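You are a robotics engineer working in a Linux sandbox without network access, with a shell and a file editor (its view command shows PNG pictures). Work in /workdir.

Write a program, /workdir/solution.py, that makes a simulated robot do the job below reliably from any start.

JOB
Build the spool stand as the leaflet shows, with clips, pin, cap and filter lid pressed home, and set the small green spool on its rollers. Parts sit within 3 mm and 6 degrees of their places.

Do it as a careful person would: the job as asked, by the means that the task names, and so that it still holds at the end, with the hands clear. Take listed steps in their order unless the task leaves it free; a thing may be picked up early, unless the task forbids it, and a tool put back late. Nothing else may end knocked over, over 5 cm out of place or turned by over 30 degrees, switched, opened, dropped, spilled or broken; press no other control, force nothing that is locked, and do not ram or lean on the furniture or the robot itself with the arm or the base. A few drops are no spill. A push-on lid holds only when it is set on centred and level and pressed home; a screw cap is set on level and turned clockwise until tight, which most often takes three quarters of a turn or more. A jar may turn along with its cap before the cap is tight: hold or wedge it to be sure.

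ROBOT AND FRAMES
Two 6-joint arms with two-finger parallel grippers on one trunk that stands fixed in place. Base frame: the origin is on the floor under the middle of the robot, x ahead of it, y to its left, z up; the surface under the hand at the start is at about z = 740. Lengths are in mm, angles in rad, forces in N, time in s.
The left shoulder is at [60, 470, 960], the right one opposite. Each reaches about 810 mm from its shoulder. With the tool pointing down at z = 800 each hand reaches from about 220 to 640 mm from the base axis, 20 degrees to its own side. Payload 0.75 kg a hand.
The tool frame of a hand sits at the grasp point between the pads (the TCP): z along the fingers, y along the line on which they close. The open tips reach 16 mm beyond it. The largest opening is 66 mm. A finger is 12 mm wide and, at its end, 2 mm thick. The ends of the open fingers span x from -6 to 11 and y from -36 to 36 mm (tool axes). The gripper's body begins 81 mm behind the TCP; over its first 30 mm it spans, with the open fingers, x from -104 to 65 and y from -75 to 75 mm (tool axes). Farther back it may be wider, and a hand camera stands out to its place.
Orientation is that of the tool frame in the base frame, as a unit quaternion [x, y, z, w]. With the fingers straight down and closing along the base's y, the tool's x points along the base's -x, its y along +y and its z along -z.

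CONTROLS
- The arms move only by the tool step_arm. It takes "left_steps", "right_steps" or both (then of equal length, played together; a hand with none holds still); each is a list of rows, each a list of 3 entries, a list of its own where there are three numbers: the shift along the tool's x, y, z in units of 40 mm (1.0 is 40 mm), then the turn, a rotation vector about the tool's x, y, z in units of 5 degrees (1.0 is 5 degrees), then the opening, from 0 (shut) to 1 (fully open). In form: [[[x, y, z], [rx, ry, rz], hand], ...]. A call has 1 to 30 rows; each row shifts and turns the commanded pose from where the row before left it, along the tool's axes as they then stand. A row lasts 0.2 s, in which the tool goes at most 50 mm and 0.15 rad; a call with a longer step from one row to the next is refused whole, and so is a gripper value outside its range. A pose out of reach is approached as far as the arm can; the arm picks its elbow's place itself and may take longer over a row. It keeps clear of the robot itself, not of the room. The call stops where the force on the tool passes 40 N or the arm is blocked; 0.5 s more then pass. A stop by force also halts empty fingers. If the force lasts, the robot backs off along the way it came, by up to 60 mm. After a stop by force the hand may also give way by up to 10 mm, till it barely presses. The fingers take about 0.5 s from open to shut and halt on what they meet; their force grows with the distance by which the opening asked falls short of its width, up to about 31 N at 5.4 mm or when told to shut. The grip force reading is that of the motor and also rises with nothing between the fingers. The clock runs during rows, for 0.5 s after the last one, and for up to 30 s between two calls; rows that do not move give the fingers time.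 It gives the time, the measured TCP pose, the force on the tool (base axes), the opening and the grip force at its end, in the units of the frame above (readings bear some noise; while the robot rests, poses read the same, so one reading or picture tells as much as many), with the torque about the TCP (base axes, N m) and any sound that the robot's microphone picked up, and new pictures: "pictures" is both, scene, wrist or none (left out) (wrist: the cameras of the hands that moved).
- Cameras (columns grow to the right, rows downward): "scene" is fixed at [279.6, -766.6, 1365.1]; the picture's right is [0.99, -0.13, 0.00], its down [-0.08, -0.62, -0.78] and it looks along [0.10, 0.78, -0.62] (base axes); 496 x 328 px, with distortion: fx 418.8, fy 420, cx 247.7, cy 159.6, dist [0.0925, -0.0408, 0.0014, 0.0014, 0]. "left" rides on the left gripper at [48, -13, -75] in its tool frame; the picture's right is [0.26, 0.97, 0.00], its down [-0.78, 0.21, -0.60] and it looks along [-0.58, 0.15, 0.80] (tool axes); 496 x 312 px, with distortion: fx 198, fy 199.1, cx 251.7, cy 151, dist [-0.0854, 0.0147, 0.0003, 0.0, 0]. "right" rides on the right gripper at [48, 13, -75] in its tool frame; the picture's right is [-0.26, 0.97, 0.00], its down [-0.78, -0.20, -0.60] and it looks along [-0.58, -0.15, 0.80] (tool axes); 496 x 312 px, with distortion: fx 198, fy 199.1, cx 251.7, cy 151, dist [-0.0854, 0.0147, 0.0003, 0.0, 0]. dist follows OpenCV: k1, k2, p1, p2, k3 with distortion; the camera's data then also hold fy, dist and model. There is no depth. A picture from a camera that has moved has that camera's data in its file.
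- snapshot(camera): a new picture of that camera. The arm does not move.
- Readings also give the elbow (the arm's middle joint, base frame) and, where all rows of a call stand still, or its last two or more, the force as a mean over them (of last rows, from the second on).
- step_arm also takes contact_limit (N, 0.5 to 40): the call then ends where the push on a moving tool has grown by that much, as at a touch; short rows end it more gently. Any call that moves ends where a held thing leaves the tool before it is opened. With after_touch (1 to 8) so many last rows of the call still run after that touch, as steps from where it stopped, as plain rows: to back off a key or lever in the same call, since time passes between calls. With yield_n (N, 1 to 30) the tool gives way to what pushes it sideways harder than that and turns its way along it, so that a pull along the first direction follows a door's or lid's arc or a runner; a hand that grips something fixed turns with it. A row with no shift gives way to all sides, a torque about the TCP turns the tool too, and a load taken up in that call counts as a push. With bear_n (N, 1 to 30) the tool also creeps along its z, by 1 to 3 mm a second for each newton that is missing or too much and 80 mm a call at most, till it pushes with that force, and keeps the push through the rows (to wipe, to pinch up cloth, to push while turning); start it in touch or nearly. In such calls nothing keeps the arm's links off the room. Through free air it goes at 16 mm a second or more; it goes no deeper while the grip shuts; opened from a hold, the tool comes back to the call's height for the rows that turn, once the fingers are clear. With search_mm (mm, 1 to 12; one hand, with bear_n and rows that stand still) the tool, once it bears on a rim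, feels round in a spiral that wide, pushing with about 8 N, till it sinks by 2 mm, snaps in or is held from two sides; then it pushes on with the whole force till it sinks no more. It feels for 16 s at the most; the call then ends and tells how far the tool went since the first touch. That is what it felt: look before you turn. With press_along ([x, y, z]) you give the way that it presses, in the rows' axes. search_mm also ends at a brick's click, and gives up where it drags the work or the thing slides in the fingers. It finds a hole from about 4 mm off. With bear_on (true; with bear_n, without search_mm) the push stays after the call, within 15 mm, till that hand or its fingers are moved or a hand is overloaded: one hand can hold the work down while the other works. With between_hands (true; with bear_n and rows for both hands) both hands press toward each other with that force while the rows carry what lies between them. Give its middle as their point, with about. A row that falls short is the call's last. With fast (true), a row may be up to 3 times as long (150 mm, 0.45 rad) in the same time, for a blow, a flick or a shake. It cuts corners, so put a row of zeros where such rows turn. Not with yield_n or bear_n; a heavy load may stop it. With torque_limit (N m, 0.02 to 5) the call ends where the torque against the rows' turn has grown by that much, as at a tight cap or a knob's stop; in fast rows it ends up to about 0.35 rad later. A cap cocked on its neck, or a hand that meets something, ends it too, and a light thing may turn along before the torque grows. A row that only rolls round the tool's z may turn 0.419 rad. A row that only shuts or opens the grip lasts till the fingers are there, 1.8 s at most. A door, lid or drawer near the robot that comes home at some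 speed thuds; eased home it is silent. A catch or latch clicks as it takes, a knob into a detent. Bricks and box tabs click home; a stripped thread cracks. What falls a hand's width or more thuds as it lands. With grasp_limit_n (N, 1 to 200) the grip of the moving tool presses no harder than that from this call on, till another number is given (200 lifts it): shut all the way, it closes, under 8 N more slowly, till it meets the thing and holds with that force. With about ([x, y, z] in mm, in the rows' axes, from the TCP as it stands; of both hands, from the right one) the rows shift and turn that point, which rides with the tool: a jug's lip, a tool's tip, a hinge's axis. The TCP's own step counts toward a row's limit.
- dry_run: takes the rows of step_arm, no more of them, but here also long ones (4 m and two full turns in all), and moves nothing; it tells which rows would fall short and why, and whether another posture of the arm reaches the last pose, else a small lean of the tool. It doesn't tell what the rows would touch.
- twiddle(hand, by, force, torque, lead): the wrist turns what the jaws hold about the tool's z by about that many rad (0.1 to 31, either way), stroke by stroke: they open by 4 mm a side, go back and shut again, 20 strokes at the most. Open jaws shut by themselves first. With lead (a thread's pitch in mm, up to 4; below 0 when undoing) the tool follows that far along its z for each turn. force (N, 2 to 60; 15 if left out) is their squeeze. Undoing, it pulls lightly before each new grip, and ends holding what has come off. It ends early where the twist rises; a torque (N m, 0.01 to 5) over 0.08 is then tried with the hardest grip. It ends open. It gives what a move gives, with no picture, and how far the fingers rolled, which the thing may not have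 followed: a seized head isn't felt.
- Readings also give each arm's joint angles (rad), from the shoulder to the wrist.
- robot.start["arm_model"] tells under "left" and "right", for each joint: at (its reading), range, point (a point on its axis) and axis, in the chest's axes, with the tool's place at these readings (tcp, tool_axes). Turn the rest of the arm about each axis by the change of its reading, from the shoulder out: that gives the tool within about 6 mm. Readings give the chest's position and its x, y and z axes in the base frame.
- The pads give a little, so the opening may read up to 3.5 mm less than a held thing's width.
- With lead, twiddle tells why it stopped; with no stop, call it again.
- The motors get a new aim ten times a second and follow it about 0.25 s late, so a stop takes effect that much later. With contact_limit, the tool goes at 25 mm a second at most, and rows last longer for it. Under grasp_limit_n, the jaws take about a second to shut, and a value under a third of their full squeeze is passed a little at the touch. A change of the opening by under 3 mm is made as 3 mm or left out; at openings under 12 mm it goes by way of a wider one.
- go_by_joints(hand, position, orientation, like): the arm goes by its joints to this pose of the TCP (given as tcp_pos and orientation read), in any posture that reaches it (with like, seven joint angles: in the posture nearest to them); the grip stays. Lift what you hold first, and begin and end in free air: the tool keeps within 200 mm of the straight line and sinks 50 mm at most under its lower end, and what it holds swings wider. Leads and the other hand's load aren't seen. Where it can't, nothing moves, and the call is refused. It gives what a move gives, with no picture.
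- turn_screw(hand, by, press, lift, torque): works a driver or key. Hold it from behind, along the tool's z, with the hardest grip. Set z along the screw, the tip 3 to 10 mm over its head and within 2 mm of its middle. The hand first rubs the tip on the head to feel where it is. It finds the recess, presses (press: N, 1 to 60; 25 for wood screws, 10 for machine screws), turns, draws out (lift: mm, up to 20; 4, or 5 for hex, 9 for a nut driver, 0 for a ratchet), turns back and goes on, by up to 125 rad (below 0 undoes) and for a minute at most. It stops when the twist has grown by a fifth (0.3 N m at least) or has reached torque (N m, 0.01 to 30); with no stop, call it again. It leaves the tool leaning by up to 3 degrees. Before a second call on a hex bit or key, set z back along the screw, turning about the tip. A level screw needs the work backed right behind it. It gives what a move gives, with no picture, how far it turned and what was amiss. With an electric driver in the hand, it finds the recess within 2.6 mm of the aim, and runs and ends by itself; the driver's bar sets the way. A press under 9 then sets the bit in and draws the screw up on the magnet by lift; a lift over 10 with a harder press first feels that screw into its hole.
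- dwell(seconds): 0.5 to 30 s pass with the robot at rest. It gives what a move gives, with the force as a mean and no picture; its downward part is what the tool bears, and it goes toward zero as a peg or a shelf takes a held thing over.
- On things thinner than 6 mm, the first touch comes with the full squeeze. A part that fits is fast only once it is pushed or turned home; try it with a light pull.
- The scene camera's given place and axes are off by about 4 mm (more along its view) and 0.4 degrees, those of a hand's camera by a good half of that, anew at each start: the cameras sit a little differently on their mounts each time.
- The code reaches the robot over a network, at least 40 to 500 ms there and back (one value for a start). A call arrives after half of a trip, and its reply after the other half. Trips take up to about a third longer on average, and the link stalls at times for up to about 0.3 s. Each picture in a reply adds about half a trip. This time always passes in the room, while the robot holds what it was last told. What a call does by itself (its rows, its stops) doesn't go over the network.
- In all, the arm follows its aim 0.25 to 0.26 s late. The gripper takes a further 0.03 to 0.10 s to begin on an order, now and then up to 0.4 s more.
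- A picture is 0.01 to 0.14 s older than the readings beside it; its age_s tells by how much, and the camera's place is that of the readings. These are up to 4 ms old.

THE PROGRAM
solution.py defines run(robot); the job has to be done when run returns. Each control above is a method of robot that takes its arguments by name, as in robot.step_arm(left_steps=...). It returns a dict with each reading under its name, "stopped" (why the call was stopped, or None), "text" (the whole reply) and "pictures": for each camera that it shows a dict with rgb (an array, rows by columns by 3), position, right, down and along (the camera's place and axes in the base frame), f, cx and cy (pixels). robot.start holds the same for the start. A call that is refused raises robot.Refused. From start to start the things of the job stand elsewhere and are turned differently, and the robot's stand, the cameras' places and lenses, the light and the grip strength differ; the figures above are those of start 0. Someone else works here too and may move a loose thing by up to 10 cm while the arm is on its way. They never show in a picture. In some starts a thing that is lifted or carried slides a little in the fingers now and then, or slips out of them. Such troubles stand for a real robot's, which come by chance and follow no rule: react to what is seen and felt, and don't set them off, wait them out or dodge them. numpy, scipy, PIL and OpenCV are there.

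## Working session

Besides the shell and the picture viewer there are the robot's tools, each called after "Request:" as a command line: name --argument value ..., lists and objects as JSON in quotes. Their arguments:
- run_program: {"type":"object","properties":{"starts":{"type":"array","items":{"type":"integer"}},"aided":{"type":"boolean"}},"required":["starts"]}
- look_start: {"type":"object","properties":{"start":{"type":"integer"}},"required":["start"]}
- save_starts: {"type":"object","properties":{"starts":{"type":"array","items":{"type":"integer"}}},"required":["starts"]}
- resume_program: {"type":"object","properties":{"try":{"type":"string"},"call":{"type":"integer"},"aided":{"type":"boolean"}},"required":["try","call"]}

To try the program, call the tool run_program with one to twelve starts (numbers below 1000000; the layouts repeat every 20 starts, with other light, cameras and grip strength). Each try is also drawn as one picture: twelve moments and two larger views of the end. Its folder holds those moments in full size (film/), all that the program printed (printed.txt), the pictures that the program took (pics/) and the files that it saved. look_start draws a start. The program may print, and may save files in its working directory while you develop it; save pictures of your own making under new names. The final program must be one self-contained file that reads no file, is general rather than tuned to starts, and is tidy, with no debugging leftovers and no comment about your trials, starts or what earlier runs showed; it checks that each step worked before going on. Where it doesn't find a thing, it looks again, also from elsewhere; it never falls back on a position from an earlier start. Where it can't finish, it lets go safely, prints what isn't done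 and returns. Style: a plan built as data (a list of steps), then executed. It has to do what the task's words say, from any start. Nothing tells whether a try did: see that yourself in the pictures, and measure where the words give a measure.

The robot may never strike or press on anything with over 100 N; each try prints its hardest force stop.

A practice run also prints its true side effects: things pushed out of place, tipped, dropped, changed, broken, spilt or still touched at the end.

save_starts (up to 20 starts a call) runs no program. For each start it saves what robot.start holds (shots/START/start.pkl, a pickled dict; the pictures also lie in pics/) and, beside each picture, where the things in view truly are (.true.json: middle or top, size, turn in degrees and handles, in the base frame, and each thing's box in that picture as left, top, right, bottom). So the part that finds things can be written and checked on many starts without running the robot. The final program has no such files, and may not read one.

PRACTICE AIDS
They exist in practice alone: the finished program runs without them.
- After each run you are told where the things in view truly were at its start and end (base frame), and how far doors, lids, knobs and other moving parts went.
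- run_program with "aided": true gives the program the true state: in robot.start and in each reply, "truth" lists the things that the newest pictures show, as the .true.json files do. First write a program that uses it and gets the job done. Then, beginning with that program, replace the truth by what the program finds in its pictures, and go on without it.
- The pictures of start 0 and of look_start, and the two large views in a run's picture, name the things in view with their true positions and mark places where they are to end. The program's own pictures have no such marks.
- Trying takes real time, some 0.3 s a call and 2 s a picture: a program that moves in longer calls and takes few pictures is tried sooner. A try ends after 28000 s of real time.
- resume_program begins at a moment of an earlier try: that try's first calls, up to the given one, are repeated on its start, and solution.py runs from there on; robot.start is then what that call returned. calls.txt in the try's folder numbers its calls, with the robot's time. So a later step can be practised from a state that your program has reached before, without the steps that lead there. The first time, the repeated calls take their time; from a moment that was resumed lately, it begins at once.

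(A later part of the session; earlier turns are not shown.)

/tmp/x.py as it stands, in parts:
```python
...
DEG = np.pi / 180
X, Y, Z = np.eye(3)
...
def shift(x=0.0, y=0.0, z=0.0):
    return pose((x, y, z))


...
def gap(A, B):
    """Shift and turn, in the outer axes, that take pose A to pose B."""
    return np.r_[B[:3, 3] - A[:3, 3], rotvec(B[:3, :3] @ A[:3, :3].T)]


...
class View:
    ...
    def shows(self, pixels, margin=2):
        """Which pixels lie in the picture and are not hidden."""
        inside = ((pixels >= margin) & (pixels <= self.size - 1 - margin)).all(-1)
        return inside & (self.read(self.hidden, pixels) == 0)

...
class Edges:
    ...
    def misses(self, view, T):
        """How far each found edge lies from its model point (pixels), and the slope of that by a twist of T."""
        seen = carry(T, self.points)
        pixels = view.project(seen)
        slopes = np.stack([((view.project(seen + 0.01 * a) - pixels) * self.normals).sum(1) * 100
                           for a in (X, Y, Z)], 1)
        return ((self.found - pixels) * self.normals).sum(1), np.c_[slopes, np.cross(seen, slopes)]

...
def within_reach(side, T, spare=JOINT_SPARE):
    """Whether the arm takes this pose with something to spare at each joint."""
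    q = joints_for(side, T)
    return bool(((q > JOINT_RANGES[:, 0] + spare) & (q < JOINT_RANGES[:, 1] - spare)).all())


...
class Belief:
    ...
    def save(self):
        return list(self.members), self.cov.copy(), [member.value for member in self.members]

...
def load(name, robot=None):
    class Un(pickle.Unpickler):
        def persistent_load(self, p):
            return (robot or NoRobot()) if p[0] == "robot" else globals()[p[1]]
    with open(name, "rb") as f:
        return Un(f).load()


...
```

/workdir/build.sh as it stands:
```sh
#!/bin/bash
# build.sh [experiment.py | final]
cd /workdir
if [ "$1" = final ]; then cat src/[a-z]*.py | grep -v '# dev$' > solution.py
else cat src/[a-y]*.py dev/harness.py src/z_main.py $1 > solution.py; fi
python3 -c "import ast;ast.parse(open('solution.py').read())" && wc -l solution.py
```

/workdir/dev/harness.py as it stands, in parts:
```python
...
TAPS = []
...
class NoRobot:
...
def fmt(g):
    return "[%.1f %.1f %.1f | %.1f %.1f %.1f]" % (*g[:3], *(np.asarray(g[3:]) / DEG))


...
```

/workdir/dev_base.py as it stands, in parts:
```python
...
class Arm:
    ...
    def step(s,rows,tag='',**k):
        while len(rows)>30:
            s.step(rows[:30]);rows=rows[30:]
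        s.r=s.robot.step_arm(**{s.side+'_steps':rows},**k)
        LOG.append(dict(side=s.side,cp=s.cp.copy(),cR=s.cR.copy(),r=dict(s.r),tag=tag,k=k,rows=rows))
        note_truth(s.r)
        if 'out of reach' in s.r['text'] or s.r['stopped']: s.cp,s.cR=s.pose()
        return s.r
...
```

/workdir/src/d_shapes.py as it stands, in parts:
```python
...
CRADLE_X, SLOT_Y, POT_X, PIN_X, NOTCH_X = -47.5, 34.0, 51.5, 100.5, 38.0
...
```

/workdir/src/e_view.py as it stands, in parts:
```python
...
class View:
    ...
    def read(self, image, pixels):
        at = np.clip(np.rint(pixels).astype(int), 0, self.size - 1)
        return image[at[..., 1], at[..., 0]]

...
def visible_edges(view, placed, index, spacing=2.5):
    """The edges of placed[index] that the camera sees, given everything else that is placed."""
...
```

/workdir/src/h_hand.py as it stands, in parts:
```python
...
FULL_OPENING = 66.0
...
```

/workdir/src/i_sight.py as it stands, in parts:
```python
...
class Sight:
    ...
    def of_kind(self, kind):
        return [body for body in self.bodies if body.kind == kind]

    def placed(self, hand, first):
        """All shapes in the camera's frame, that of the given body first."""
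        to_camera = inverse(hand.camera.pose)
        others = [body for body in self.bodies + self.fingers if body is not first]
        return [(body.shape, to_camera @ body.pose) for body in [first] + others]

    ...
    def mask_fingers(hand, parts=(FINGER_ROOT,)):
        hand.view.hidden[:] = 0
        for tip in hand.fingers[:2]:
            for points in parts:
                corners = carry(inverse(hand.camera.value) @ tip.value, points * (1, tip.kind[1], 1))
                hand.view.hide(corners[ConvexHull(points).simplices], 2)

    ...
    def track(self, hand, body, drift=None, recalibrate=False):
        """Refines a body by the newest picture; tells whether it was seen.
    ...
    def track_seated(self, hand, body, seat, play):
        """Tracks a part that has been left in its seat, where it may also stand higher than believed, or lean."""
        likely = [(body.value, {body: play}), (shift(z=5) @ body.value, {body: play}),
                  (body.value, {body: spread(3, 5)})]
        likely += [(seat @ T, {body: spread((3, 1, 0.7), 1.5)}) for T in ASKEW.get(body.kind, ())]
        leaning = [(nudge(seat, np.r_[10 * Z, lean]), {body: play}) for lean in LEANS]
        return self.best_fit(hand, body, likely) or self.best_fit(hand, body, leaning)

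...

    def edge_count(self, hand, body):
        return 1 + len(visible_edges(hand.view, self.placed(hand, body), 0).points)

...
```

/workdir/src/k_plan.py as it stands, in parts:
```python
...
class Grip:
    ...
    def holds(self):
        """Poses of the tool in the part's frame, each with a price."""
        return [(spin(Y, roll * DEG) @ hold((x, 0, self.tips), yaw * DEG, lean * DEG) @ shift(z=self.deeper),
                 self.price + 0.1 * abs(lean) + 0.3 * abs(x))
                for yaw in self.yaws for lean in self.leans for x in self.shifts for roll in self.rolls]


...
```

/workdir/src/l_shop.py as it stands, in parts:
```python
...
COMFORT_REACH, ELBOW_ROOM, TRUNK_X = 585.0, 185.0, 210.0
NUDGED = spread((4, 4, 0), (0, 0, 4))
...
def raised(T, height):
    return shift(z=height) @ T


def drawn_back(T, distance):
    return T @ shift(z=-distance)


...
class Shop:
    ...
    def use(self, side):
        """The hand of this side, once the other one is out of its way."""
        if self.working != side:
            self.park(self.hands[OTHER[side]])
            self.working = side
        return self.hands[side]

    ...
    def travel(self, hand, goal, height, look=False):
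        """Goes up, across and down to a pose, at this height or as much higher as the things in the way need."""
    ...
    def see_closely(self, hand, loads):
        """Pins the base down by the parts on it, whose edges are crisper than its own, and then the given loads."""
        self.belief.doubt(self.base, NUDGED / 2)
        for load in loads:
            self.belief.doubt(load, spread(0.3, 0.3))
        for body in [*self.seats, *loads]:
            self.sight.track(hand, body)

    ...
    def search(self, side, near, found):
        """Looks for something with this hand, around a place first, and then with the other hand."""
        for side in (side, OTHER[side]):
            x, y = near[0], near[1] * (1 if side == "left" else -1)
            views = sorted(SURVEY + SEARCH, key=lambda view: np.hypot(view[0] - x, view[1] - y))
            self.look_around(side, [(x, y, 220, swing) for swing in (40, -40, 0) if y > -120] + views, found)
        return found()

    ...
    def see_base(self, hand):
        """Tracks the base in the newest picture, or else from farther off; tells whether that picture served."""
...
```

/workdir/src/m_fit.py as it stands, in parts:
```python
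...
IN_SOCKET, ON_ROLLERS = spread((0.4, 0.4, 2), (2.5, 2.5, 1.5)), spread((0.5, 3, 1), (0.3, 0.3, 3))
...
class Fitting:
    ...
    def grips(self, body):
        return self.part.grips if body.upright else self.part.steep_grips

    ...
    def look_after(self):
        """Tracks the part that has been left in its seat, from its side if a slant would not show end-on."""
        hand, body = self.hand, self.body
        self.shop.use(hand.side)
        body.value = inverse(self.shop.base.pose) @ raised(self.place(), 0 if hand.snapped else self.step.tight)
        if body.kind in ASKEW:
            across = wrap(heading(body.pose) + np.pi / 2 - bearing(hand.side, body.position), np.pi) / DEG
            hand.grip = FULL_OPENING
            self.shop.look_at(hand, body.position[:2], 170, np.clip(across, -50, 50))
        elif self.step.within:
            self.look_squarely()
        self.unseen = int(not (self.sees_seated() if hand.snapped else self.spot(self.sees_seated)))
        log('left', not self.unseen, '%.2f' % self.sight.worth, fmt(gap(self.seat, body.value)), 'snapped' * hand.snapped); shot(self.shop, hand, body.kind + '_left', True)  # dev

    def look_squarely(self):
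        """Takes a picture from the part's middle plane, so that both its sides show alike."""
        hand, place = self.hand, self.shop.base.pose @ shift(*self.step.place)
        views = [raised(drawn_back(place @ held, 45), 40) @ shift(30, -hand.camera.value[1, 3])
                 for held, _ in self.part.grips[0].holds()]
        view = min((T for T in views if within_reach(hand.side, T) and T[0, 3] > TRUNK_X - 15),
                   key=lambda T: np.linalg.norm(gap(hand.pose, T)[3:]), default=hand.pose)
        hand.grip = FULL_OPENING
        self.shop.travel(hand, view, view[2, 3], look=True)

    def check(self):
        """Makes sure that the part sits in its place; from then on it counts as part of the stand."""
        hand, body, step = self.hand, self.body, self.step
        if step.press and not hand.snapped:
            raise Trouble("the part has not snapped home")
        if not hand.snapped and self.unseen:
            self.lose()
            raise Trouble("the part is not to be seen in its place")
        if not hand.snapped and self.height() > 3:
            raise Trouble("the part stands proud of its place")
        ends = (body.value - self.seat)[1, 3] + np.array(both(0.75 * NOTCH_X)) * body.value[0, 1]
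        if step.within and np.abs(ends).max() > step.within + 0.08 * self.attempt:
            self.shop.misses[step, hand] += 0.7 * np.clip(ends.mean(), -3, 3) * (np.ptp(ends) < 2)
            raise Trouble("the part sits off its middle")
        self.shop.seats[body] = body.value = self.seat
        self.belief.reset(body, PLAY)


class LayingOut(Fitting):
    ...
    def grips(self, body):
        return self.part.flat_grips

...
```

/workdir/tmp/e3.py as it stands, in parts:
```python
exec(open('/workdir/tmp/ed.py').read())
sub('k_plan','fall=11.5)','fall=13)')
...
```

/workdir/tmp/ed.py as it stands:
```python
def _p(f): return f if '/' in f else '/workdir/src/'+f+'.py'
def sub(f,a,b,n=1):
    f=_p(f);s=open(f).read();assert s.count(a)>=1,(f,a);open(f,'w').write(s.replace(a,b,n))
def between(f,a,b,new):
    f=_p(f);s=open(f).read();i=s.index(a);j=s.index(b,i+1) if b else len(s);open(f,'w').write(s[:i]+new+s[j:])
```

View /workdir/runs/084_start612/v0368_spool_left.jpg

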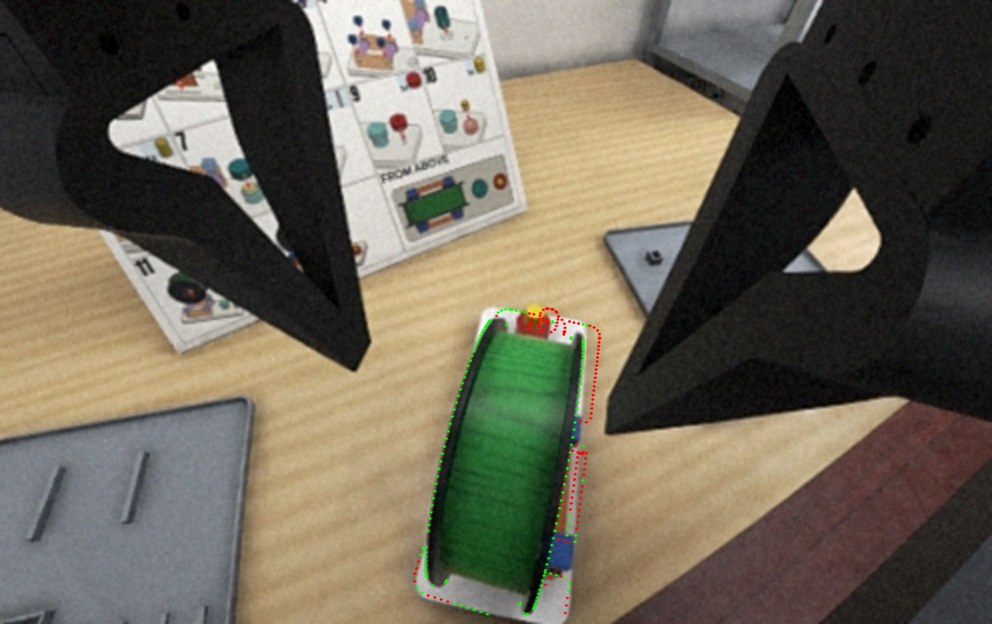

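```bash
cd /workdir && python3 - <<'E'
import pickle
R=pickle.load(open('runs/084_start612/replies.pkl','rb'))
for it in R[1:]:
    if it[0]<335: continue
    r=it[3]
    if r.get('pictures'):
        t=r['truth']; t=t if isinstance(t,list) else t.get('things',t)
        print(it[0],list(r['pictures']),[(x['name'][-5:],x['centre'],x['yaw'],x['tilt']) for x in t if x['name'] in('spool stand base','small green spool')])
E
sed -n 245,290p runs/084_start612/printed.txt; ls runs/084_start612 | grep "v03[45]"
```

```text
338 ['left'] [(' base', [378.0, -18.0, 750.0], -37.0, 0), ('spool', [341.0, 11.0, 851.0], -37.0, 2)]
339 ['left'] [(' base', [378.0, -18.0, 750.0], -37.0, 0), ('spool', [341.0, 11.0, 851.0], -37.0, 2)]
340 ['left'] [(' base', [378.0, -18.0, 750.0], -37.0, 0), ('spool', [341.0, 11.0, 851.0], -37.0, 2)]
341 ['left'] [(' base', [378.0, -18.0, 750.0], -37.0, 0), ('spool', [341.0, 11.0, 851.0], -37.0, 2)]
342 ['left'] [(' base', [378.0, -18.0, 750.0], -37.0, 0), ('spool', [341.0, 11.0, 851.0], -37.0, 2)]
346 ['left'] [(' base', [378.0, -18.0, 750.0], -37.0, 0), ('spool', [341.0, 11.0, 851.0], -37.0, 2)]
348 ['left'] [(' base', [378.0, -18.0, 750.0], -37.0, 0), ('spool', [338.0, 13.0, 901.0], -37.0, 2)]
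349 ['right'] [(' base', [378.0, -18.0, 750.0], -37.0, 0), ('spool', [339.0, 12.0, 901.0], -37.0, 2)]
351 ['left'] [(' base', [378.0, -18.0, 750.0], -37.0, 0), ('spool', [337.0, 11.0, 879.0], -41.0, 2)]
357 ['left'] [(' base', [378.0, -18.0, 750.0], -37.0, 0), ('spool', [338.0, 8.0, 902.0], -41.0, 2)]
358 ['left'] [(' base', [378.0, -18.0, 750.0], -37.0, 0), ('spool', [340.0, 8.0, 880.0], -41.0, 3)]
367 ['left'] [(' base', [378.0, -18.0, 750.0], -37.0, 0), ('spool', [339.0, 12.0, 851.0], -41.0, 3)]
368 ['left'] [(' base', [378.0, -18.0, 750.0], -37.0, 0), ('spool', [339.0, 12.0, 851.0], -41.0, 3)]
369 ['left'] [(' base', [378.0, -18.0, 750.0], -37.0, 0), ('spool', [339.0, 12.0, 851.0], -41.0, 3)]
370 ['left'] [(' base', [378.0, -18.0, 750.0], -37.0, 0), ('spool', [339.0, 12.0, 851.0], -41.0, 3)]
371 ['left'] [(' base', [378.0, -18.0, 750.0], -37.0, 0), ('spool', [339.0, 12.0, 851.0], -41.0, 3)]
374 ['left'] [(' base', [378.0, -18.0, 750.0], -37.0, 0), ('spool', [339.0, 11.0, 851.0], -41.0, 3)]
376 ['left'] [(' base', [378.0, -18.0, 750.0], -37.0, 0), ('spool', [340.0, 11.0, 904.0], -37.0, 3)]
377 ['left'] [(' base', [378.0, -18.0, 750.0], -37.0, 0), ('spool', [340.0, 9.0, 879.0], -37.0, 4)]
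384 ['left'] [(' base', [378.0, -18.0, 750.0], -37.0, 0), ('spool', [339.0, 9.0, 851.0], -37.0, 2)]
385 ['left'] [(' base', [378.0, -18.0, 750.0], -37.0, 0), ('spool', [339.0, 9.0, 851.0], -37.0, 2)]
335 try 2.5 [-0.7 1.3 -0.8 | 0.1 -0.0 0.1] [-7.4 12.5 -2. ] 
339 left True 0.96 [-0.4 1.3 -0.3 | 0.1 0.1 -0.1] 
339 CHECK 2 0
spool on the rollers, attempt 2: again
340 == spool on the rollers left price 1 lean 0/0
341 hover True 0.90 [0.0 1.0 -1.1 | -0.2 0.2 -0.3]
342 around True 0.96 [-1.1 -1.1 11.8 | -1.1 -0.5 -0.0]
346 shut 44.8 25.1 True 0.89 [0.2 0.2 0.2 | 1.2 -0.6 0.5]
348 base unseen 0.00
349 watch True -9 0.83 
350 seat 1.00 [1.5 5.3 49.0 | 0.1 0.5 3.6]
350 load 0.83 [0.3 0.7 -0.4 | -0.8 0.3 -0.3]
351 seat 0.00 [-0.3 3.6 28.0 | 0.4 0.2 0.2]
355 aim [-0.2 -1.1 26.5 | -0.2 -0.0 0.0]
356 try 18.5 [0.8 -0.5 21.1 | -0.1 -0.2 -0.1] [ 3.2 -5.4  7.4] 
357 seat 0.00 [0.0 0.6 50.2 | 0.3 0.1 -0.1]
357 load 0.91 [1.1 0.4 0.5 | -0.6 1.4 -0.1]
358 seat 1.00 [1.3 0.2 28.1 | 0.3 0.2 -0.2]
359 aim [-0.7 0.0 27.7 | 0.1 -0.0 -0.1]
360 try 18.5 [1.3 -0.4 18.4 | -0.3 -0.0 0.2] [-3.   3.6 -1.5] 
364 try 2.5 [-0.5 -0.1 0.3 | 0.1 0.3 -0.0] [ 5.1 -8.6  8.2] 
368 left True 1.00 [-1.2 3.7 -0.5 | -1.3 0.1 0.2] 
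368 CHECK 3 0
spool on the rollers, attempt 3: the part sits off its middle
369 == spool on the rollers left price 1 lean 1/0
370 hover True 0.93 [-2.5 -1.9 -0.2 | -0.1 0.8 -4.0]
371 around True 0.97 [0.6 -1.5 10.0 | -0.8 -0.3 -0.4]
374 shut 44.8 25.2 True 1.00 [-0.1 0.0 0.9 | -0.2 0.2 -0.2]
376 seat 1.00 [-1.0 0.4 52.0 | 0.4 0.2 -0.2]
376 load 0.84 [0.1 -0.3 -1.0 | 0.3 -0.0 0.2]
377 seat 1.00 [-1.0 -1.3 27.6 | -0.1 0.1 0.2]
378 aim [-0.6 -0.6 25.2 | 0.1 -0.0 -0.1]
379 try 18.5 [-0.7 -1.3 14.8 | 0.2 0.2 0.1] [ 0.3 -1.   0.3] 
381 try 2.5 [-2.0 -2.0 -0.8 | -0.1 -0.1 -0.1] [-6.1 11.2  0.6] 
385 left True 0.98 [-0.2 -0.8 -0.2 | 0.0 0.0 -0.2] 
385 CHECK 4 2.0999999999999996
The spool stand is built and the spool is on its rollers.
.








v0340_stock.jpg
v0341_spool_hover.jpg
v0341_spool_hover.pkl
v0342_spool_around.jpg
v0342_spool_around.pkl
v0346_spool_shut.jpg
v0346_spool_shut.pkl
v0348_nobase.jpg
v0348_nobase.pkl
v0349_watch.jpg
v0349_watch.pkl
v0350_spool_load.jpg
v0350_spool_load.pkl
v0350_spool_seat.jpg
v0350_spool_seat.pkl
v0351_spool_seat.jpg
v0351_spool_seat.pkl
v0357_spool_load.jpg
v0357_spool_load.pkl
v0357_spool_seat.jpg
v0357_spool_seat.pkl
v0358_spool_seat.jpg
v0358_spool_seat.pkl
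```

```bash
cd /workdir && cat tmp/mont.py | head -20; python3 - <<'E'
import cv2,numpy as np
d='runs/084_start612/'
ims=[cv2.imread(d+f) for f in ('v0348_nobase.jpg','v0349_watch.jpg','v0350_spool_seat.jpg','v0358_spool_seat.jpg')]
cv2.imwrite('tmp/m1.png',cv2.resize(np.vstack([np.hstack(ims[:2]),np.hstack(ims[2:])]),None,fx=.8,fy=.8,interpolation=cv2.INTER_AREA))
E
```

```text
import sys, glob, cv2, numpy as np
run, a, b = sys.argv[1], int(sys.argv[2]), int(sys.argv[3])
cols = int(sys.argv[4]) if len(sys.argv) > 4 else 4
sc = float(sys.argv[5]) if len(sys.argv) > 5 else 1
fs = [f for f in sorted(glob.glob(f'runs/{run}/pics/*.png')) if a <= int(f.split('/')[-1].split('_')[0]) <= b]
ims = []
for f in fs:
    im = cv2.imread(f)[::-1, ::-1][40:300, 70:430].copy()
    im = cv2.resize(im, None, fx=sc, fy=sc, interpolation=cv2.INTER_CUBIC)
    cv2.putText(im, f.split('/')[-1][:-4], (4, 16), 0, 0.55, (0, 255, 255), 2)
    ims.append(im)
while len(ims) % cols: ims.append(ims[0] * 0)
cv2.imwrite('tmp/mont.png', np.vstack([np.hstack(ims[i:i + cols]) for i in range(0, len(ims), cols)]))
print(len(fs))
```

View /workdir/tmp/m1.png

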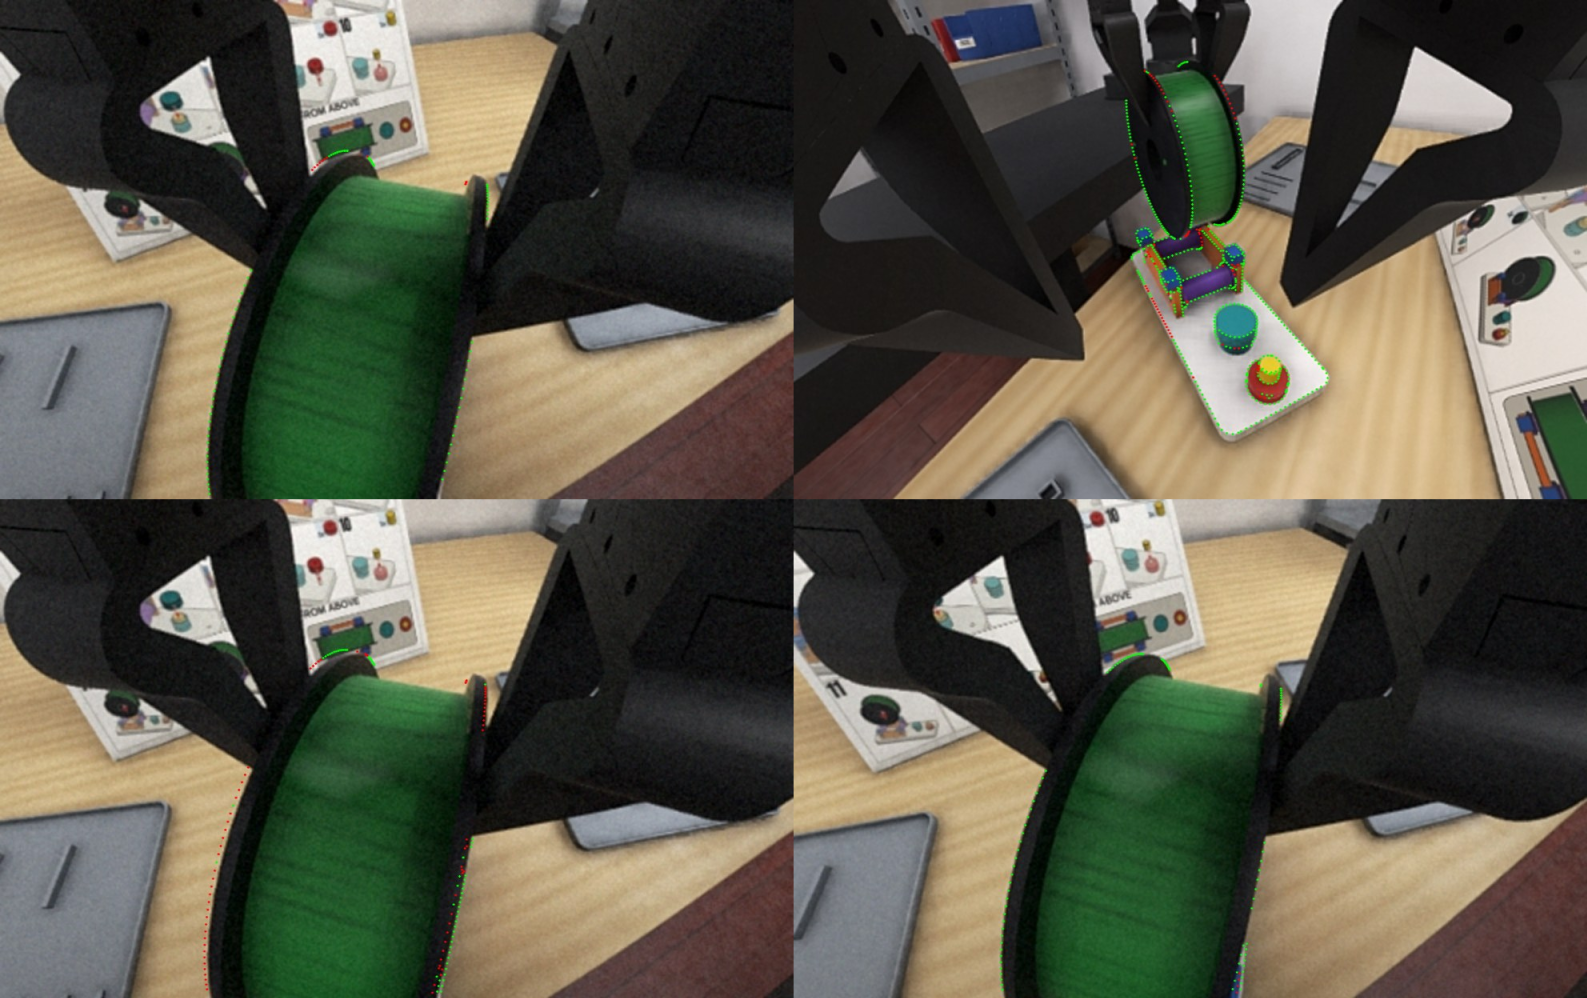

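```bash
cd /workdir && cat > tmp/bs.py <<'E'
import sys,glob,pickle,os,re
os.environ['OMP_NUM_THREADS']=os.environ['OPENBLAS_NUM_THREADS']='1'
exec(''.join(open(f).read() for f in sorted(glob.glob('/workdir/src/[a-y]*.py'))+['/workdir/dev/harness.py','/workdir/src/z_main.py']))
cv2.setNumThreads(1)
def job(f):
    shop=load(f);TAPS[:]=[NoRobot()];hand=shop.hands[shop.working]
    if hand.view is None: return f,-1,0
    shop.sight.mask_fingers(hand)
    e=visible_edges(hand.view, shop.sight.placed(hand, shop.base), 0)
    return f,len(e.points),0
from multiprocessing import Pool
fs=sorted(sum([glob.glob('/workdir/runs/%s'%a) for a in sys.argv[1:]],[]))
out=Pool(2).map(job,fs)
import collections
by=collections.defaultdict(list)
for f,n,_ in out:
    by[(f.split('/')[-1][6:-4])].append(n)
for k,v in sorted(by.items()): print(k,len(v),np.percentile(v,[0,5,25,50,75,100]))
run=collections.defaultdict(list)
for f,n,_ in out:
    if 'spool' in f: run[f.split('/')[-2]].append(f.split('/')[-1][12:13]+str(n))
for k,v in run.items(): print(k,' '.join(v))
E
time python3 tmp/bs.py '084*/v*_seat.pkl' '084*/v*_left.pkl' '082*/v*spool_seat.pkl' '082*/v*spool_left.pkl'; grep -c "watch" runs/08[234]*/printed.txt | tr '\n' ' '; sed -n 100,224p src/e_view.py
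```

```text
cap_left 8 [ 86.   87.   89.8  93.5 101.2 108. ]
cap_seat 20 [ 69.   70.   73.   83.   91.2 104. ]
cheek_left 16 [ 87.   96.  103.5 141.  260.  284. ]
cheek_seat 38 [ 34.   36.7  52.5 112.5 207.5 256. ]
clip_left 32 [ 55.   65.5  89.5 108.5 142.5 197. ]
clip_seat 72 [ 34.   41.1  72.2  90.  108.2 184. ]
lid_left 8 [ 98.   98.3 109.5 115.  119.2 139. ]
lid_seat 16 [ 53.   73.2  91.  106.5 118.  132. ]
pin_left 11 [ 84.   85.   88.5  92.  108.5 110. ]
pin_seat 16 [ 68.   70.2  84.8  97.  107.  113. ]
pot_left 8 [105.  109.2 117.8 121.5 124.8 134. ]
pot_seat 18 [ 77.   98.2 110.5 124.5 136.8 156. ]
pulley_left 8 [100.  100.  103.8 106.5 108.5 111. ]
pulley_seat 18 [ 71.   73.5  81.2  84.   92.  114. ]
roller_left 16 [149.  186.5 212.5 220.  229.  238. ]
roller_seat 36 [112.  123.8 199.8 213.  229.5 238. ]
spool_left 25 [37.  38.2 72.  78.  85.  88. ]
spool_seat 54 [ 0.   0.   0.   0.   8.2 33. ]
084_start601 s20 s24 l88 s33 s17 l86 s30 s20 l78
084_start605 s3 s0 l84 s0 s0 l75 s0 s0 l74
084_start609 s0 s0 l85 s0 s0 l74 s5 s0 l88
084_start612 s3 s11 l81 s9 s11 l85 s27 s6 s0 s9 l80 s9 s12 l76
084_start613 s0 s0 l88 s0 s0 l85 s0 s0 l76
084_start614 s0 s0 l82 s0 s0 l71 s0 s0 l72
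084_start615 s0 s2 l43 s6 s0 l61 s10 s0 s0 s0 l59
084_start617 s0 s3 l85 s0 s0 l37 s0 s0 l37
runs/082_start600/printed.txt:0 runs/082_start601/printed.txt:0 runs/082_start602/printed.txt:0 runs/082_start603/printed.txt:0 runs/082_start604/printed.txt:0 runs/082_start605/printed.txt:0 runs/082_start606/printed.txt:0 runs/082_start607/printed.txt:0 runs/082_start608/printed.txt:0 runs/082_start609/printed.txt:0 runs/082_start610/printed.txt:0 runs/082_start611/printed.txt:0 runs/083_start601/printed.txt:0 runs/083_start605/printed.txt:3 runs/083_start609/printed.txt:3 runs/083_start612/printed.txt:1 runs/083_start613/printed.txt:3 runs/083_start614/printed.txt:3 runs/083_start615/printed.txt:3 runs/083_start617/printed.txt:3 runs/084_start601/printed.txt:0 runs/084_start605/printed.txt:3 runs/084_start609/printed.txt:3 runs/084_start612/printed.txt:3 runs/084_start613/printed.txt:3 runs/084_start614/printed.txt:3 runs/084_start615/printed.txt:3 runs/084_start617/printed.txt:3         seen = carry(T, self.points)
        pixels = view.project(seen)
        slopes = np.stack([((view.project(seen + 0.01 * a) - pixels) * self.normals).sum(1) * 100
                           for a in (X, Y, Z)], 1)
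        return ((self.found - pixels) * self.normals).sum(1), np.c_[slopes, np.cross(seen, slopes)]

    def agreement(self, view, T):
        """The share of the model's edges that the picture bears out."""
        return np.mean((np.abs(self.misses(view, T)[0]) < 1.0) & (self.strength > 0.1))


def visible_edges(view, placed, index, spacing=2.5):
    """The edges of placed[index] that the camera sees, given everything else that is placed."""
    shape, T = placed[index]
    step = max(0.7, spacing * np.linalg.norm(carry(T, shape.middle)) / view.focal[0])
    outlines = [solid.outline(inverse(T)[:3, 3], step) for solid in shape.solids if solid.edges != "none"]
    points, tangents = (np.vstack(part) for part in zip(*outlines))
    seen = carry(T, points)
    pixels = view.project(seen)
    way = view.project(seen + 0.1 * tangents @ T[:3, :3].T) - pixels
    normals = unit(way[:, ::-1] * (1, -1))
    keep = (seen[:, 2] > 10) & (np.linalg.norm(way, axis=1) * seen[:, 2] > 0.03 * view.focal[0])
    keep &= view.shows(pixels + 2 * normals) & view.shows(pixels - 2 * normals)
    points, pixels, normals, reach = points[keep], pixels[keep], normals[keep], np.linalg.norm(seen[keep], axis=1)
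    probes = pixels + np.array([-0.1, 0.1, -1.6, 1.6])[:, None, None] * normals
    depth, facing, owner, colour = (found.reshape((4, len(points)) + found.shape[1:])
                                    for found in cast(placed, view.rays(probes.reshape(-1, 2))))
    slack = 1.0 + 0.012 * reach
    own = (owner[:2] == index) & (np.abs(depth[:2] - reach) < slack)
    keep = own.any(0) & (depth[:2].min(0) > reach - slack) & (colour[:2] == colour[2:]).all(0)
    backdrop = view.read(view.labels, pixels + np.array([-5, 5])[:, None, None] * normals) == COLOUR["wood"]
    colour = np.where((owner[:2] < 0) & (backdrop | (shape.colour == "white")), COLOUR["wood"], colour[:2])
    before, after = PALETTE[colour] ** GAMMA
    contrast, brighter = unit(after) - unit(before), (after - before).sum(1)
    tinted = np.linalg.norm(contrast, axis=1) > 0.2
    crease = (facing[0] * facing[1]).sum(1) < 0.6
    keep &= (colour[0] != colour[1]) | ((crease | ~own.all(0)) & (colour[0] != COLOUR["black"]))
    keep &= tinted | (((facing[:2] * facing[2:]).sum(-1) > 0.5) | (owner[:2] != index)).all(0)
    on_black = (colour == COLOUR["black"]).any(0)
    tinted &= ~on_black
    if shape.colour == "steel":
        keep &= ~((colour == COLOUR["black"]) & (owner[:2] != index)).any(0)
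    sign = np.where(on_black | (np.abs(brighter) > 1.0), np.sign(brighter), 0)
    if shape.colour == "white":
        own &= facing[:2] @ T[:3, 2] > 0.9
        keep &= own.any(0) & ((owner == index) | (owner < 0)).all(0)
        sign = np.where(own[1], 1, -1)
    filters = np.where(tinted[:, None], unit(contrast), unit(before + after) * np.where(sign < 0, -1, 1)[:, None])
    if shape.colour == "steel":
        on_white = (colour == COLOUR["white"]).any(0)
        filters[on_white], sign[on_white] = 0.5 * filters[on_white], 0
    outward = own[0].astype(float) - own[1]
    return Edges(*(part[keep] for part in (points, normals, outward, filters, tinted | (sign != 0))))


@dataclass
class Patch:
    """How well a shape covers its likeness in a picture once shifted, and how far its edges may then still be off."""
    overlap: float = 0.0
    area: float = 0.0
    share: float = 0.0
    pixel: np.ndarray = None
    point: np.ndarray = None
    reach: float = 4.0

    def __bool__(self):
        return self.pixel is not None


def match_outline(view, placed, index, radius):
    """Slides the edges of placed[index] by up to radius pixels onto edges in the picture."""
    edges = visible_edges(view, placed, index, 1.5)
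    if len(edges.points) < 12:
        return Patch()
    pixels, steps = view.project(carry(placed[index][1], edges.points)), np.arange(-int(radius), int(radius) + 1)
    shifts = np.stack(np.meshgrid(steps, steps), -1).reshape(-1, 2)
    before, after = (view.sample(pixels + shifts[:, None] + k * edges.normals) for k in both(0.7))
    slope = ((after - before) * edges.filters).sum(-1) / (0.004 + 0.025 * np.linalg.norm(before + after, axis=-1))
    worth = (np.tanh(np.where(edges.signed, slope, np.abs(slope)) / 4) * view.shows(pixels + shifts[:, None])).mean(1)
    best = (worth - 0.08 * (shifts ** 2).sum(1) / radius ** 2).argmax()
    middle = edges.points.mean(0)
    return Patch(worth[best], np.prod(np.ptp(pixels, axis=0)), 1.0,
                 view.project(carry(placed[index][1], middle)) + shifts[best], middle, 2.5)


def match_patch(view, placed, index, radius):
    """Slides the silhouette of placed[index] by up to radius pixels onto the pixels of the colour that it shows."""
    shape, T = placed[index]
    if shape.colour == "steel":
        return match_outline(view, placed, index, min(radius, 24))
    corners = view.project(carry(T, shape.corners))
    rim = 3 + 0.05 * min(np.ptp(corners, axis=0).max(), 150)
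    low, high = np.maximum(corners.min(0) - rim, -20), np.minimum(corners.max(0) + rim, view.size + 20)
    if (high - low < 4).any() or carry(T, shape.middle)[2] < 20:
        return Patch()
    stride = max(1, int(np.sqrt(np.prod(high - low) / 1500)))
    pad, low = int(radius / stride) + 1, np.rint(low)
    columns, rows = ((high - low) / stride).astype(int) + 1
    wide = low + stride * np.stack(np.meshgrid(np.arange(-pad, columns + pad), np.arange(-pad, rows + pad)), -1)
    pixels = wide[pad:-pad, pad:-pad].reshape(-1, 2)
    rays = view.rays(pixels)
    depth, _, owner, colour = cast(placed, rays)
    shares = np.bincount(colour[owner == index], minlength=len(COLOUR))
    hue = COLOUR[shape.colour] if shares[COLOUR[shape.colour]] >= 0.12 * shares.sum() else shares.argmax()
    alike = colour == hue
    own = alike & (owner == index)
    if shape.colour == "white":
        own &= np.abs(carry(inverse(T), rays * np.where(own, depth, 0)[:, None])[:, 2]) < 0.5
    if own.sum() < 6:
        return Patch()
    inner = np.float32(own).reshape(rows, columns)
    ring = cv2.dilate(inner, np.ones((2 * int(rim / stride) + 3,) * 2)) * ~alike.reshape(rows, columns)
    shown, right = view.shows(wide, 0), view.read(view.labels, wide) == hue
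    hits, lacks, strays = (cv2.matchTemplate(np.float32(image), np.float32(mask), cv2.TM_CCORR) for image, mask in (
        (shown & right, inner), (shown & ~right, inner), (shown & right, ring)))
    shifts = stride * np.stack(np.meshgrid(*[np.arange(-pad, pad + 1)] * 2), -1)
    worth = hits - lacks - strays - 0.1 * np.sqrt(own.sum()) * np.linalg.norm(shifts, axis=-1) / stride
    best = np.unravel_index(worth.argmax(), worth.shape)
    middle = np.flatnonzero(own)[np.linalg.norm(pixels[own] - pixels[own].mean(0), axis=1).argmin()]
    seen = hits[best] + lacks[best]
    return Patch(hits[best] / max(seen + strays[best], 1), seen * stride ** 2, seen / own.sum(),
                 pixels[middle] + shifts[best], carry(inverse(T), rays[middle] * depth[middle]),
                 4 + 0.16 * stride * np.sqrt(abs(seen)))


real	0m7.359s
user	0m11.979s
sys	0m0.621s
```

```bash
cd /workdir && cat > tmp/sp3.py <<'E'
import sys,glob,pickle,re,numpy as np
A=[]
for tag in sys.argv[1:]:
  for d in sorted(glob.glob(f'runs/{tag}_start*')):
    R=pickle.load(open(d+'/replies.pkl','rb'))
    by={it[0]:it[3] for it in R[1:]}
    L=open(d+'/printed.txt').read().splitlines()
    for i,l in enumerate(L):
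        if 'CHECK' not in l: continue
        left=L[i-1]; c=int(re.search(r'\d+',left).group())
        t=by[c]['truth']; t=t if isinstance(t,list) else t.get('things',t)
        try: b=[x for x in t if x['name']=='spool stand base'][0]; s=[x for x in t if x['name']=='small green spool'][0]
        except IndexError: continue
        a=np.radians(b['yaw']); Y=np.array([-np.sin(a),np.cos(a)]); dd=np.array(s['centre'])-b['centre']
        tr=[x for x in L[:i] if ' try ' in x][-1]
        g=[float(v) for v in re.search(r'\[(.*?)\|',tr).group(1).split()]
        est=float(re.search(r'\[(.*?)\|',left).group(1).split()[1]); miss=float(l.split()[-1])
        A.append((Y@g[:2],est,Y@dd[:2],miss))
        print(d[5:],'believed %.1f est %.1f true %.1f miss %.1f z %.1f'%(*A[-1],g[2]))
A=np.array(A);print(A.mean(0),A.std(0));print(np.corrcoef(A.T).round(2)); print('est-bel',(A[:,1]-A[:,0]).mean(),(A[:,1]-A[:,0]).std(),'true-bel',(A[:,2]-A[:,0]).mean(),(A[:,2]-A[:,0]).std(),'true-est',(A[:,2]-A[:,1]).mean(),(A[:,2]-A[:,1]).std())
E
python3 tmp/sp3.py 084
```

```text
084_start601 believed -0.1 est 1.6 true 1.2 miss 0.0 z -0.5
084_start601 believed -0.5 est 1.7 true 1.7 miss 0.0 z -0.1
084_start601 believed -0.8 est 0.2 true -0.1 miss 0.0 z -0.4
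084_start605 believed -0.0 est 2.2 true 2.4 miss 0.0 z -0.3
084_start605 believed -1.8 est -1.6 true -0.6 miss 1.5 z -0.9
084_start605 believed -1.4 est 0.0 true 0.4 miss 1.5 z -0.3
084_start609 believed 0.1 est 0.4 true 0.8 miss 0.0 z 0.3
084_start609 believed 1.3 est 0.8 true 0.8 miss 0.0 z -0.9
084_start609 believed 1.2 est 1.6 true 1.7 miss 0.0 z 0.0
084_start612 believed 0.2 est 0.6 true -0.5 miss 0.0 z -1.2
084_start612 believed 0.6 est 1.3 true 0.9 miss 0.0 z -0.8
084_start612 believed -0.4 est 3.7 true 0.5 miss 0.0 z 0.3
084_start612 believed -2.8 est -0.8 true -1.9 miss 2.1 z -0.8
084_start613 believed 0.0 est -0.5 true 0.1 miss 0.0 z -1.2
084_start613 believed -0.7 est -0.7 true 0.1 miss 0.0 z -0.1
084_start613 believed -0.2 est 0.4 true 1.4 miss 0.0 z -0.1
084_start614 believed 0.6 est 0.8 true 2.0 miss 0.0 z -0.5
084_start614 believed -0.1 est 0.1 true 0.8 miss 0.0 z 1.7
084_start614 believed -0.1 est 0.4 true 0.8 miss 0.0 z 0.5
084_start615 believed 0.4 est 0.7 true 2.0 miss 0.0 z -0.3
084_start615 believed -0.6 est 0.9 true 1.4 miss 0.0 z -1.2
084_start615 believed -0.3 est 1.2 true 2.0 miss 0.0 z -0.5
084_start617 believed 0.1 est -1.7 true -1.7 miss 0.0 z 1.6
084_start617 believed -0.7 est -0.4 true -0.5 miss 0.0 z -0.3
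084_start617 believed 0.9 est 1.8 true 1.5 miss 0.0 z -1.0
[-0.19333914  0.588       0.67611245  0.20497962] [0.89023149 1.1785822  1.09893428 0.56332426]
[[ 1.    0.43  0.55 -0.78]
 [ 0.43  1.    0.68 -0.43]
 [ 0.55  0.68  1.   -0.51]
 [-0.78 -0.43 -0.51  1.  ]]
est-bel 0.7813391396947031 1.1286857688549594 true-bel 0.8694515874698326 0.958664704183296 true-est 0.08811244777512957 0.9135264416968407
```

```bash
cd /workdir && cat > tmp/bs2.py <<'E'
import sys,glob,pickle,os,re
os.environ['OMP_NUM_THREADS']=os.environ['OPENBLAS_NUM_THREADS']='1'
exec(''.join(open(f).read() for f in sorted(glob.glob('/workdir/src/[a-y]*.py'))+['/workdir/dev/harness.py','/workdir/src/z_main.py']))
cv2.setNumThreads(1)
def job(f):
    shop=load(f);TAPS[:]=[NoRobot()];hand=shop.hands[shop.working]
    sp=shop.sight.of_kind('spool')[0]; seat=shift(CRADLE_X,0,92.2)
    def off():
        v=sp.value; a=v[:3,1]*np.sign(v[1,1]); return 'y %.1f yaw %.1f'%(v[1,3],-a[0]/DEG)
    o=off(); saved=shop.belief.save()
    ok=shop.sight.track(hand,shop.base,NUDGED); w=shop.sight.worth
    b0=shop.base.pose; P=sp.pose
    shop.see_closely(hand,[])
    g=gap(b0,shop.base.pose)
    shop.sight.track_seated(hand,sp,sp.value,ON_ROLLERS)
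    return f.split('/')[-2:],ok,'%.2f'%w,o,fmt(g),off()
from multiprocessing import Pool
fs=sorted(sum([glob.glob('/workdir/runs/%s'%a) for a in sys.argv[1:]],[]))
for r in Pool(2).map(job,fs): print(*r)
E
time python3 tmp/bs2.py '084*/v*spool_left.pkl'
```

```text
['084_start601', 'v0287_spool_left.pkl'] True 1.00 y 1.6 yaw 0.2 [0.6 -0.3 0.0 | 0.0 0.0 -0.0] y 1.7 yaw 0.2
['084_start601', 'v0304_spool_left.pkl'] True 1.00 y 1.7 yaw 0.2 [0.4 0.1 0.0 | 0.0 -0.0 -0.1] y 1.3 yaw 0.2
['084_start601', 'v0323_spool_left.pkl'] True 1.00 y 0.2 yaw 0.1 [0.5 -0.2 0.0 | 0.0 0.0 0.0] y 0.1 yaw 0.0
['084_start605', 'v0318_spool_left.pkl'] True 1.00 y 2.2 yaw -0.1 [0.5 -0.2 0.0 | 0.0 0.0 -0.3] y 2.3 yaw 0.2
['084_start605', 'v0337_spool_left.pkl'] True 1.00 y -1.6 yaw -0.3 [0.6 -0.1 0.0 | 0.0 0.0 -0.2] y -1.8 yaw -0.4
['084_start605', 'v0357_spool_left.pkl'] True 1.00 y 0.0 yaw -0.0 [0.6 -0.1 0.0 | 0.0 0.0 -0.1] y 0.0 yaw 0.1
['084_start609', 'v0301_spool_left.pkl'] True 1.00 y 0.4 yaw 0.1 [0.8 -0.2 0.0 | 0.0 0.0 0.2] y 0.4 yaw -0.1
['084_start609', 'v0328_spool_left.pkl'] True 1.00 y 0.8 yaw 0.0 [0.4 -0.2 -0.0 | 0.0 -0.0 0.0] y 0.9 yaw 0.0
['084_start609', 'v0350_spool_left.pkl'] True 1.00 y 1.6 yaw 0.0 [0.3 -0.1 -0.0 | 0.0 0.0 -0.0] y 1.7 yaw 0.1
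['084_start612', 'v0318_spool_left.pkl'] True 1.00 y 0.6 yaw 0.2 [0.6 -0.4 0.0 | -0.0 0.0 0.1] y 0.6 yaw 0.1
['084_start612', 'v0339_spool_left.pkl'] True 1.00 y 1.3 yaw -0.1 [0.4 -0.3 0.0 | -0.0 0.0 0.0] y 1.3 yaw -0.2
['084_start612', 'v0368_spool_left.pkl'] True 1.00 y 3.7 yaw 0.2 [-0.2 0.5 0.0 | -0.0 0.0 0.3] y 0.9 yaw -4.1
['084_start612', 'v0385_spool_left.pkl'] True 1.00 y -0.8 yaw -0.2 [0.8 -0.6 0.0 | 0.0 0.0 0.0] y -0.8 yaw -0.3
['084_start613', 'v0294_spool_left.pkl'] True 1.00 y -0.5 yaw 0.2 [0.7 -0.3 0.0 | 0.0 0.0 0.0] y -0.5 yaw 0.1
['084_start613', 'v0316_spool_left.pkl'] True 1.00 y -0.7 yaw 0.0 [0.6 -0.3 0.0 | 0.0 0.0 -0.0] y -0.8 yaw 0.0
['084_start613', 'v0338_spool_left.pkl'] True 1.00 y 0.4 yaw -0.0 [0.4 -0.2 0.0 | 0.0 0.0 -0.0] y 0.4 yaw 0.0
['084_start614', 'v0333_spool_left.pkl'] True 1.00 y 0.8 yaw 0.2 [0.5 -0.1 -0.0 | -0.0 0.0 0.0] y 0.9 yaw 0.2
['084_start614', 'v0357_spool_left.pkl'] True 1.00 y 0.1 yaw -0.0 [0.5 -0.2 0.0 | 0.0 0.0 -0.0] y 0.1 yaw 0.0
['084_start614', 'v0381_spool_left.pkl'] True 1.00 y 0.4 yaw -0.0 [0.3 -0.1 0.0 | 0.0 0.0 -0.0] y 0.4 yaw 0.0
['084_start615', 'v0317_spool_left.pkl'] True 1.00 y 0.7 yaw -0.6 [0.4 -0.5 0.0 | 0.0 0.0 -0.4] y 0.8 yaw -0.1
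['084_start615', 'v0345_spool_left.pkl'] True 1.00 y 0.9 yaw -0.0 [0.5 -0.7 -0.0 | 0.0 0.0 0.2] y 1.5 yaw -0.2
['084_start615', 'v0377_spool_left.pkl'] True 1.00 y 1.2 yaw -0.1 [0.9 -0.6 0.0 | 0.0 0.0 0.2] y 1.7 yaw -0.5
['084_start617', 'v0294_spool_left.pkl'] True 1.00 y -1.7 yaw 0.1 [-0.2 -1.0 0.0 | -0.0 0.0 0.1] y -1.8 yaw -0.0
['084_start617', 'v0320_spool_left.pkl'] True 1.00 y -0.4 yaw -0.1 [0.0 0.0 0.0 | 0.0 0.0 0.0] y -0.4 yaw -0.0
['084_start617', 'v0339_spool_left.pkl'] True 1.00 y 1.8 yaw 0.3 [0.0 0.0 0.0 | 0.0 0.0 0.0] y 1.9 yaw 0.2
real	0m16.191s
user	0m30.348s
sys	0m0.203s
```

```bash
cd /workdir && python3 - <<'E'
exec(open('/workdir/tmp/ed.py').read())
between('m_fit','    def look_squarely(self):','    def check(self):','''    def look_squarely(self):
        """Takes a picture from the part's middle plane, where both its sides show alike; tells if the base shows."""
        hand, place = self.shop.use(self.hand.side), self.shop.base.pose @ shift(*self.step.place)
        views = [raised(drawn_back(place @ held, 45), 40) @ shift(30, -hand.camera.value[1, 3])
                 for held, _ in self.part.grips[0].holds()]
        view = min((T for T in views if within_reach(hand.side, T) and T[0, 3] > TRUNK_X - 15),
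                   key=lambda T: np.linalg.norm(gap(hand.pose, T)[3:]), default=hand.pose)
        hand.grip = FULL_OPENING
        self.shop.travel(hand, view, view[2, 3], look=True)
        return self.shop.see_base(hand)

''')
sub('m_fit','''        elif self.step.within:
            self.look_squarely()
''','''        elif self.step.within and not self.look_squarely():
            self.look_squarely()
''')
sub('m_fit','''            self.shop.misses[step, hand] += 0.7 * np.clip(ends.mean(), -3, 3) * (np.ptp(ends) < 2)
''','''            if np.linalg.norm(gap(self.seat, body.value)[3:]) < DEG:
                self.shop.misses[step, hand] += 0.7 * np.clip(ends.mean(), -3, 3)
''')
sub('i_sight','''        if hand.view is None:
            return False
        self.mask_fingers(hand)
        saved = best = self.belief.save()
        needed,''','''        if hand.view is None or body.kind == "base" and self.blinded(hand):
            return False
        self.mask_fingers(hand)
        saved = best = self.belief.save()
        needed,''')
sub('i_sight','''    def edge_count(self, hand, body):''','''    def blinded(self, hand):
        """Whether the hand holds the spool, past which too little of the base shows to place it by."""
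        return any(spool.carrier is hand for spool in self.of_kind("spool"))

    def edge_count(self, hand, body):''')
E
grep -n "def between" -A8 tmp/ed.py; grep -n "def check" -B16 -A22 src/m_fit.py
```

```text
4:def between(f,a,b,new):
5-    f=_p(f);s=open(f).read();i=s.index(a);j=s.index(b,i+1) if b else len(s);open(f,'w').write(s[:i]+new+s[j:])
438-        elif self.step.within and not self.look_squarely():
439-            self.look_squarely()
440-        self.unseen = int(not (self.sees_seated() if hand.snapped else self.spot(self.sees_seated)))
441-        log('left', not self.unseen, '%.2f' % self.sight.worth, fmt(gap(self.seat, body.value)), 'snapped' * hand.snapped); shot(self.shop, hand, body.kind + '_left', True)  # dev
442-
443-    def look_squarely(self):
444-        """Takes a picture from the part's middle plane, where both its sides show alike; tells if the base shows."""
445-        hand, place = self.shop.use(self.hand.side), self.shop.base.pose @ shift(*self.step.place)
446-        views = [raised(drawn_back(place @ held, 45), 40) @ shift(30, -hand.camera.value[1, 3])
447-                 for held, _ in self.part.grips[0].holds()]
448-        view = min((T for T in views if within_reach(hand.side, T) and T[0, 3] > TRUNK_X - 15),
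449-                   key=lambda T: np.linalg.norm(gap(hand.pose, T)[3:]), default=hand.pose)
450-        hand.grip = FULL_OPENING
451-        self.shop.travel(hand, view, view[2, 3], look=True)
452-        return self.shop.see_base(hand)
453-
454:    def check(self):
455-        """Makes sure that the part sits in its place; from then on it counts as part of the stand."""
456-        hand, body, step = self.hand, self.body, self.step
457-        if step.press and not hand.snapped:
458-            raise Trouble("the part has not snapped home")
459-        if not hand.snapped and self.unseen:
460-            self.lose()
461-            raise Trouble("the part is not to be seen in its place")
462-        if not hand.snapped and self.height() > 3:
463-            raise Trouble("the part stands proud of its place")
464-        ends = (body.value - self.seat)[1, 3] + np.array(both(0.75 * NOTCH_X)) * body.value[0, 1]
465-        if step.within and np.abs(ends).max() > step.within + 0.08 * self.attempt:
466-            if np.linalg.norm(gap(self.seat, body.value)[3:]) < DEG:
467-                self.shop.misses[step, hand] += 0.7 * np.clip(ends.mean(), -3, 3)
468-            raise Trouble("the part sits off its middle")
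469-        self.shop.seats[body] = body.value = self.seat
470-        self.belief.reset(body, PLAY)
471-
472-
473-class LayingOut(Fitting):
474-    """A toppled part is laid on the base, turned so that a steeply leaning hand has room to take it from there."""
475-
476-    def run(self, candidates):
```

```bash
cd /workdir && ./build.sh final && python3 tmp/lint.py; awk 'length>120' solution.py; ./build.sh && cat tmp/sum.py | head -40
```

```text
2240 solution.py
dev? 918     def snapshot(self):
2437 solution.py
import sys,glob,re
for d in sorted(glob.glob(f'/workdir/runs/{sys.argv[1]}*/')):
    L=[l.rstrip() for l in open(d+'printed.txt') if l.strip()]
    print('##',d.split('/')[-2]);cur='';out=[]
    for l in L:
        w=l.split()
        if len(w)<2 or w[1]=='found':continue
        if w[1]=='==': out.append(f"{w[0]}:{w[2]}({w[-5][0]}{w[-3]},{w[-1]})");continue
        if w[1] in('try','tamp','press','search'):
            if out: out[-1]+={'try':'t','tamp':'T','search':'s','press':'p'}[w[1]]
            if 'stopped' in l and w[1]!='search': out.append('\n   !'+l[:200]+'\n  ')
        elif w[1] in ('hover','around','shut'):
            if 'False' in l and out: out[-1]+=w[1][0].upper()
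        elif w[1]=='seat':
            if ' 0.00 ' in l.split('[')[0] and out: out[-1]+='?'+''.join('01'[x!='0.00'] for x in l.split('[')[0].split()[2:])
        elif w[1]=='load':
            v=[float(x) for x in re.findall(r'-?[\d.]+',l.split('[')[1])]
            out[-1]+='!' if w[2]=='0.00' else '.'
            if max(abs(v[0]),abs(v[2]))>3.5 or abs(v[4])>6: out[-1]+='<%.0f,%.0f,%.0f>'%(v[0],v[2],v[4])
        elif w[1]=='left':
            if 'False' in l: out[-1]+='L'
        elif w[1]=='back': out[-1]+='B%s/%s'%(w[3][:-2],w[5])
        elif 'test of put' in l or 'base unseen' in l or 'is built' in l: pass
        elif w[1] in('aim','slid','route','watch') or w[1:3]==['base','down']: pass
        elif w[1].startswith('base['): out.append('%d things\n  '%l.count('['))
        else: out.append('\n   !'+l[:150]+'\n  ')
    print('  ',re.sub(r'\n\s*\n','\n',' '.join(out)))
```

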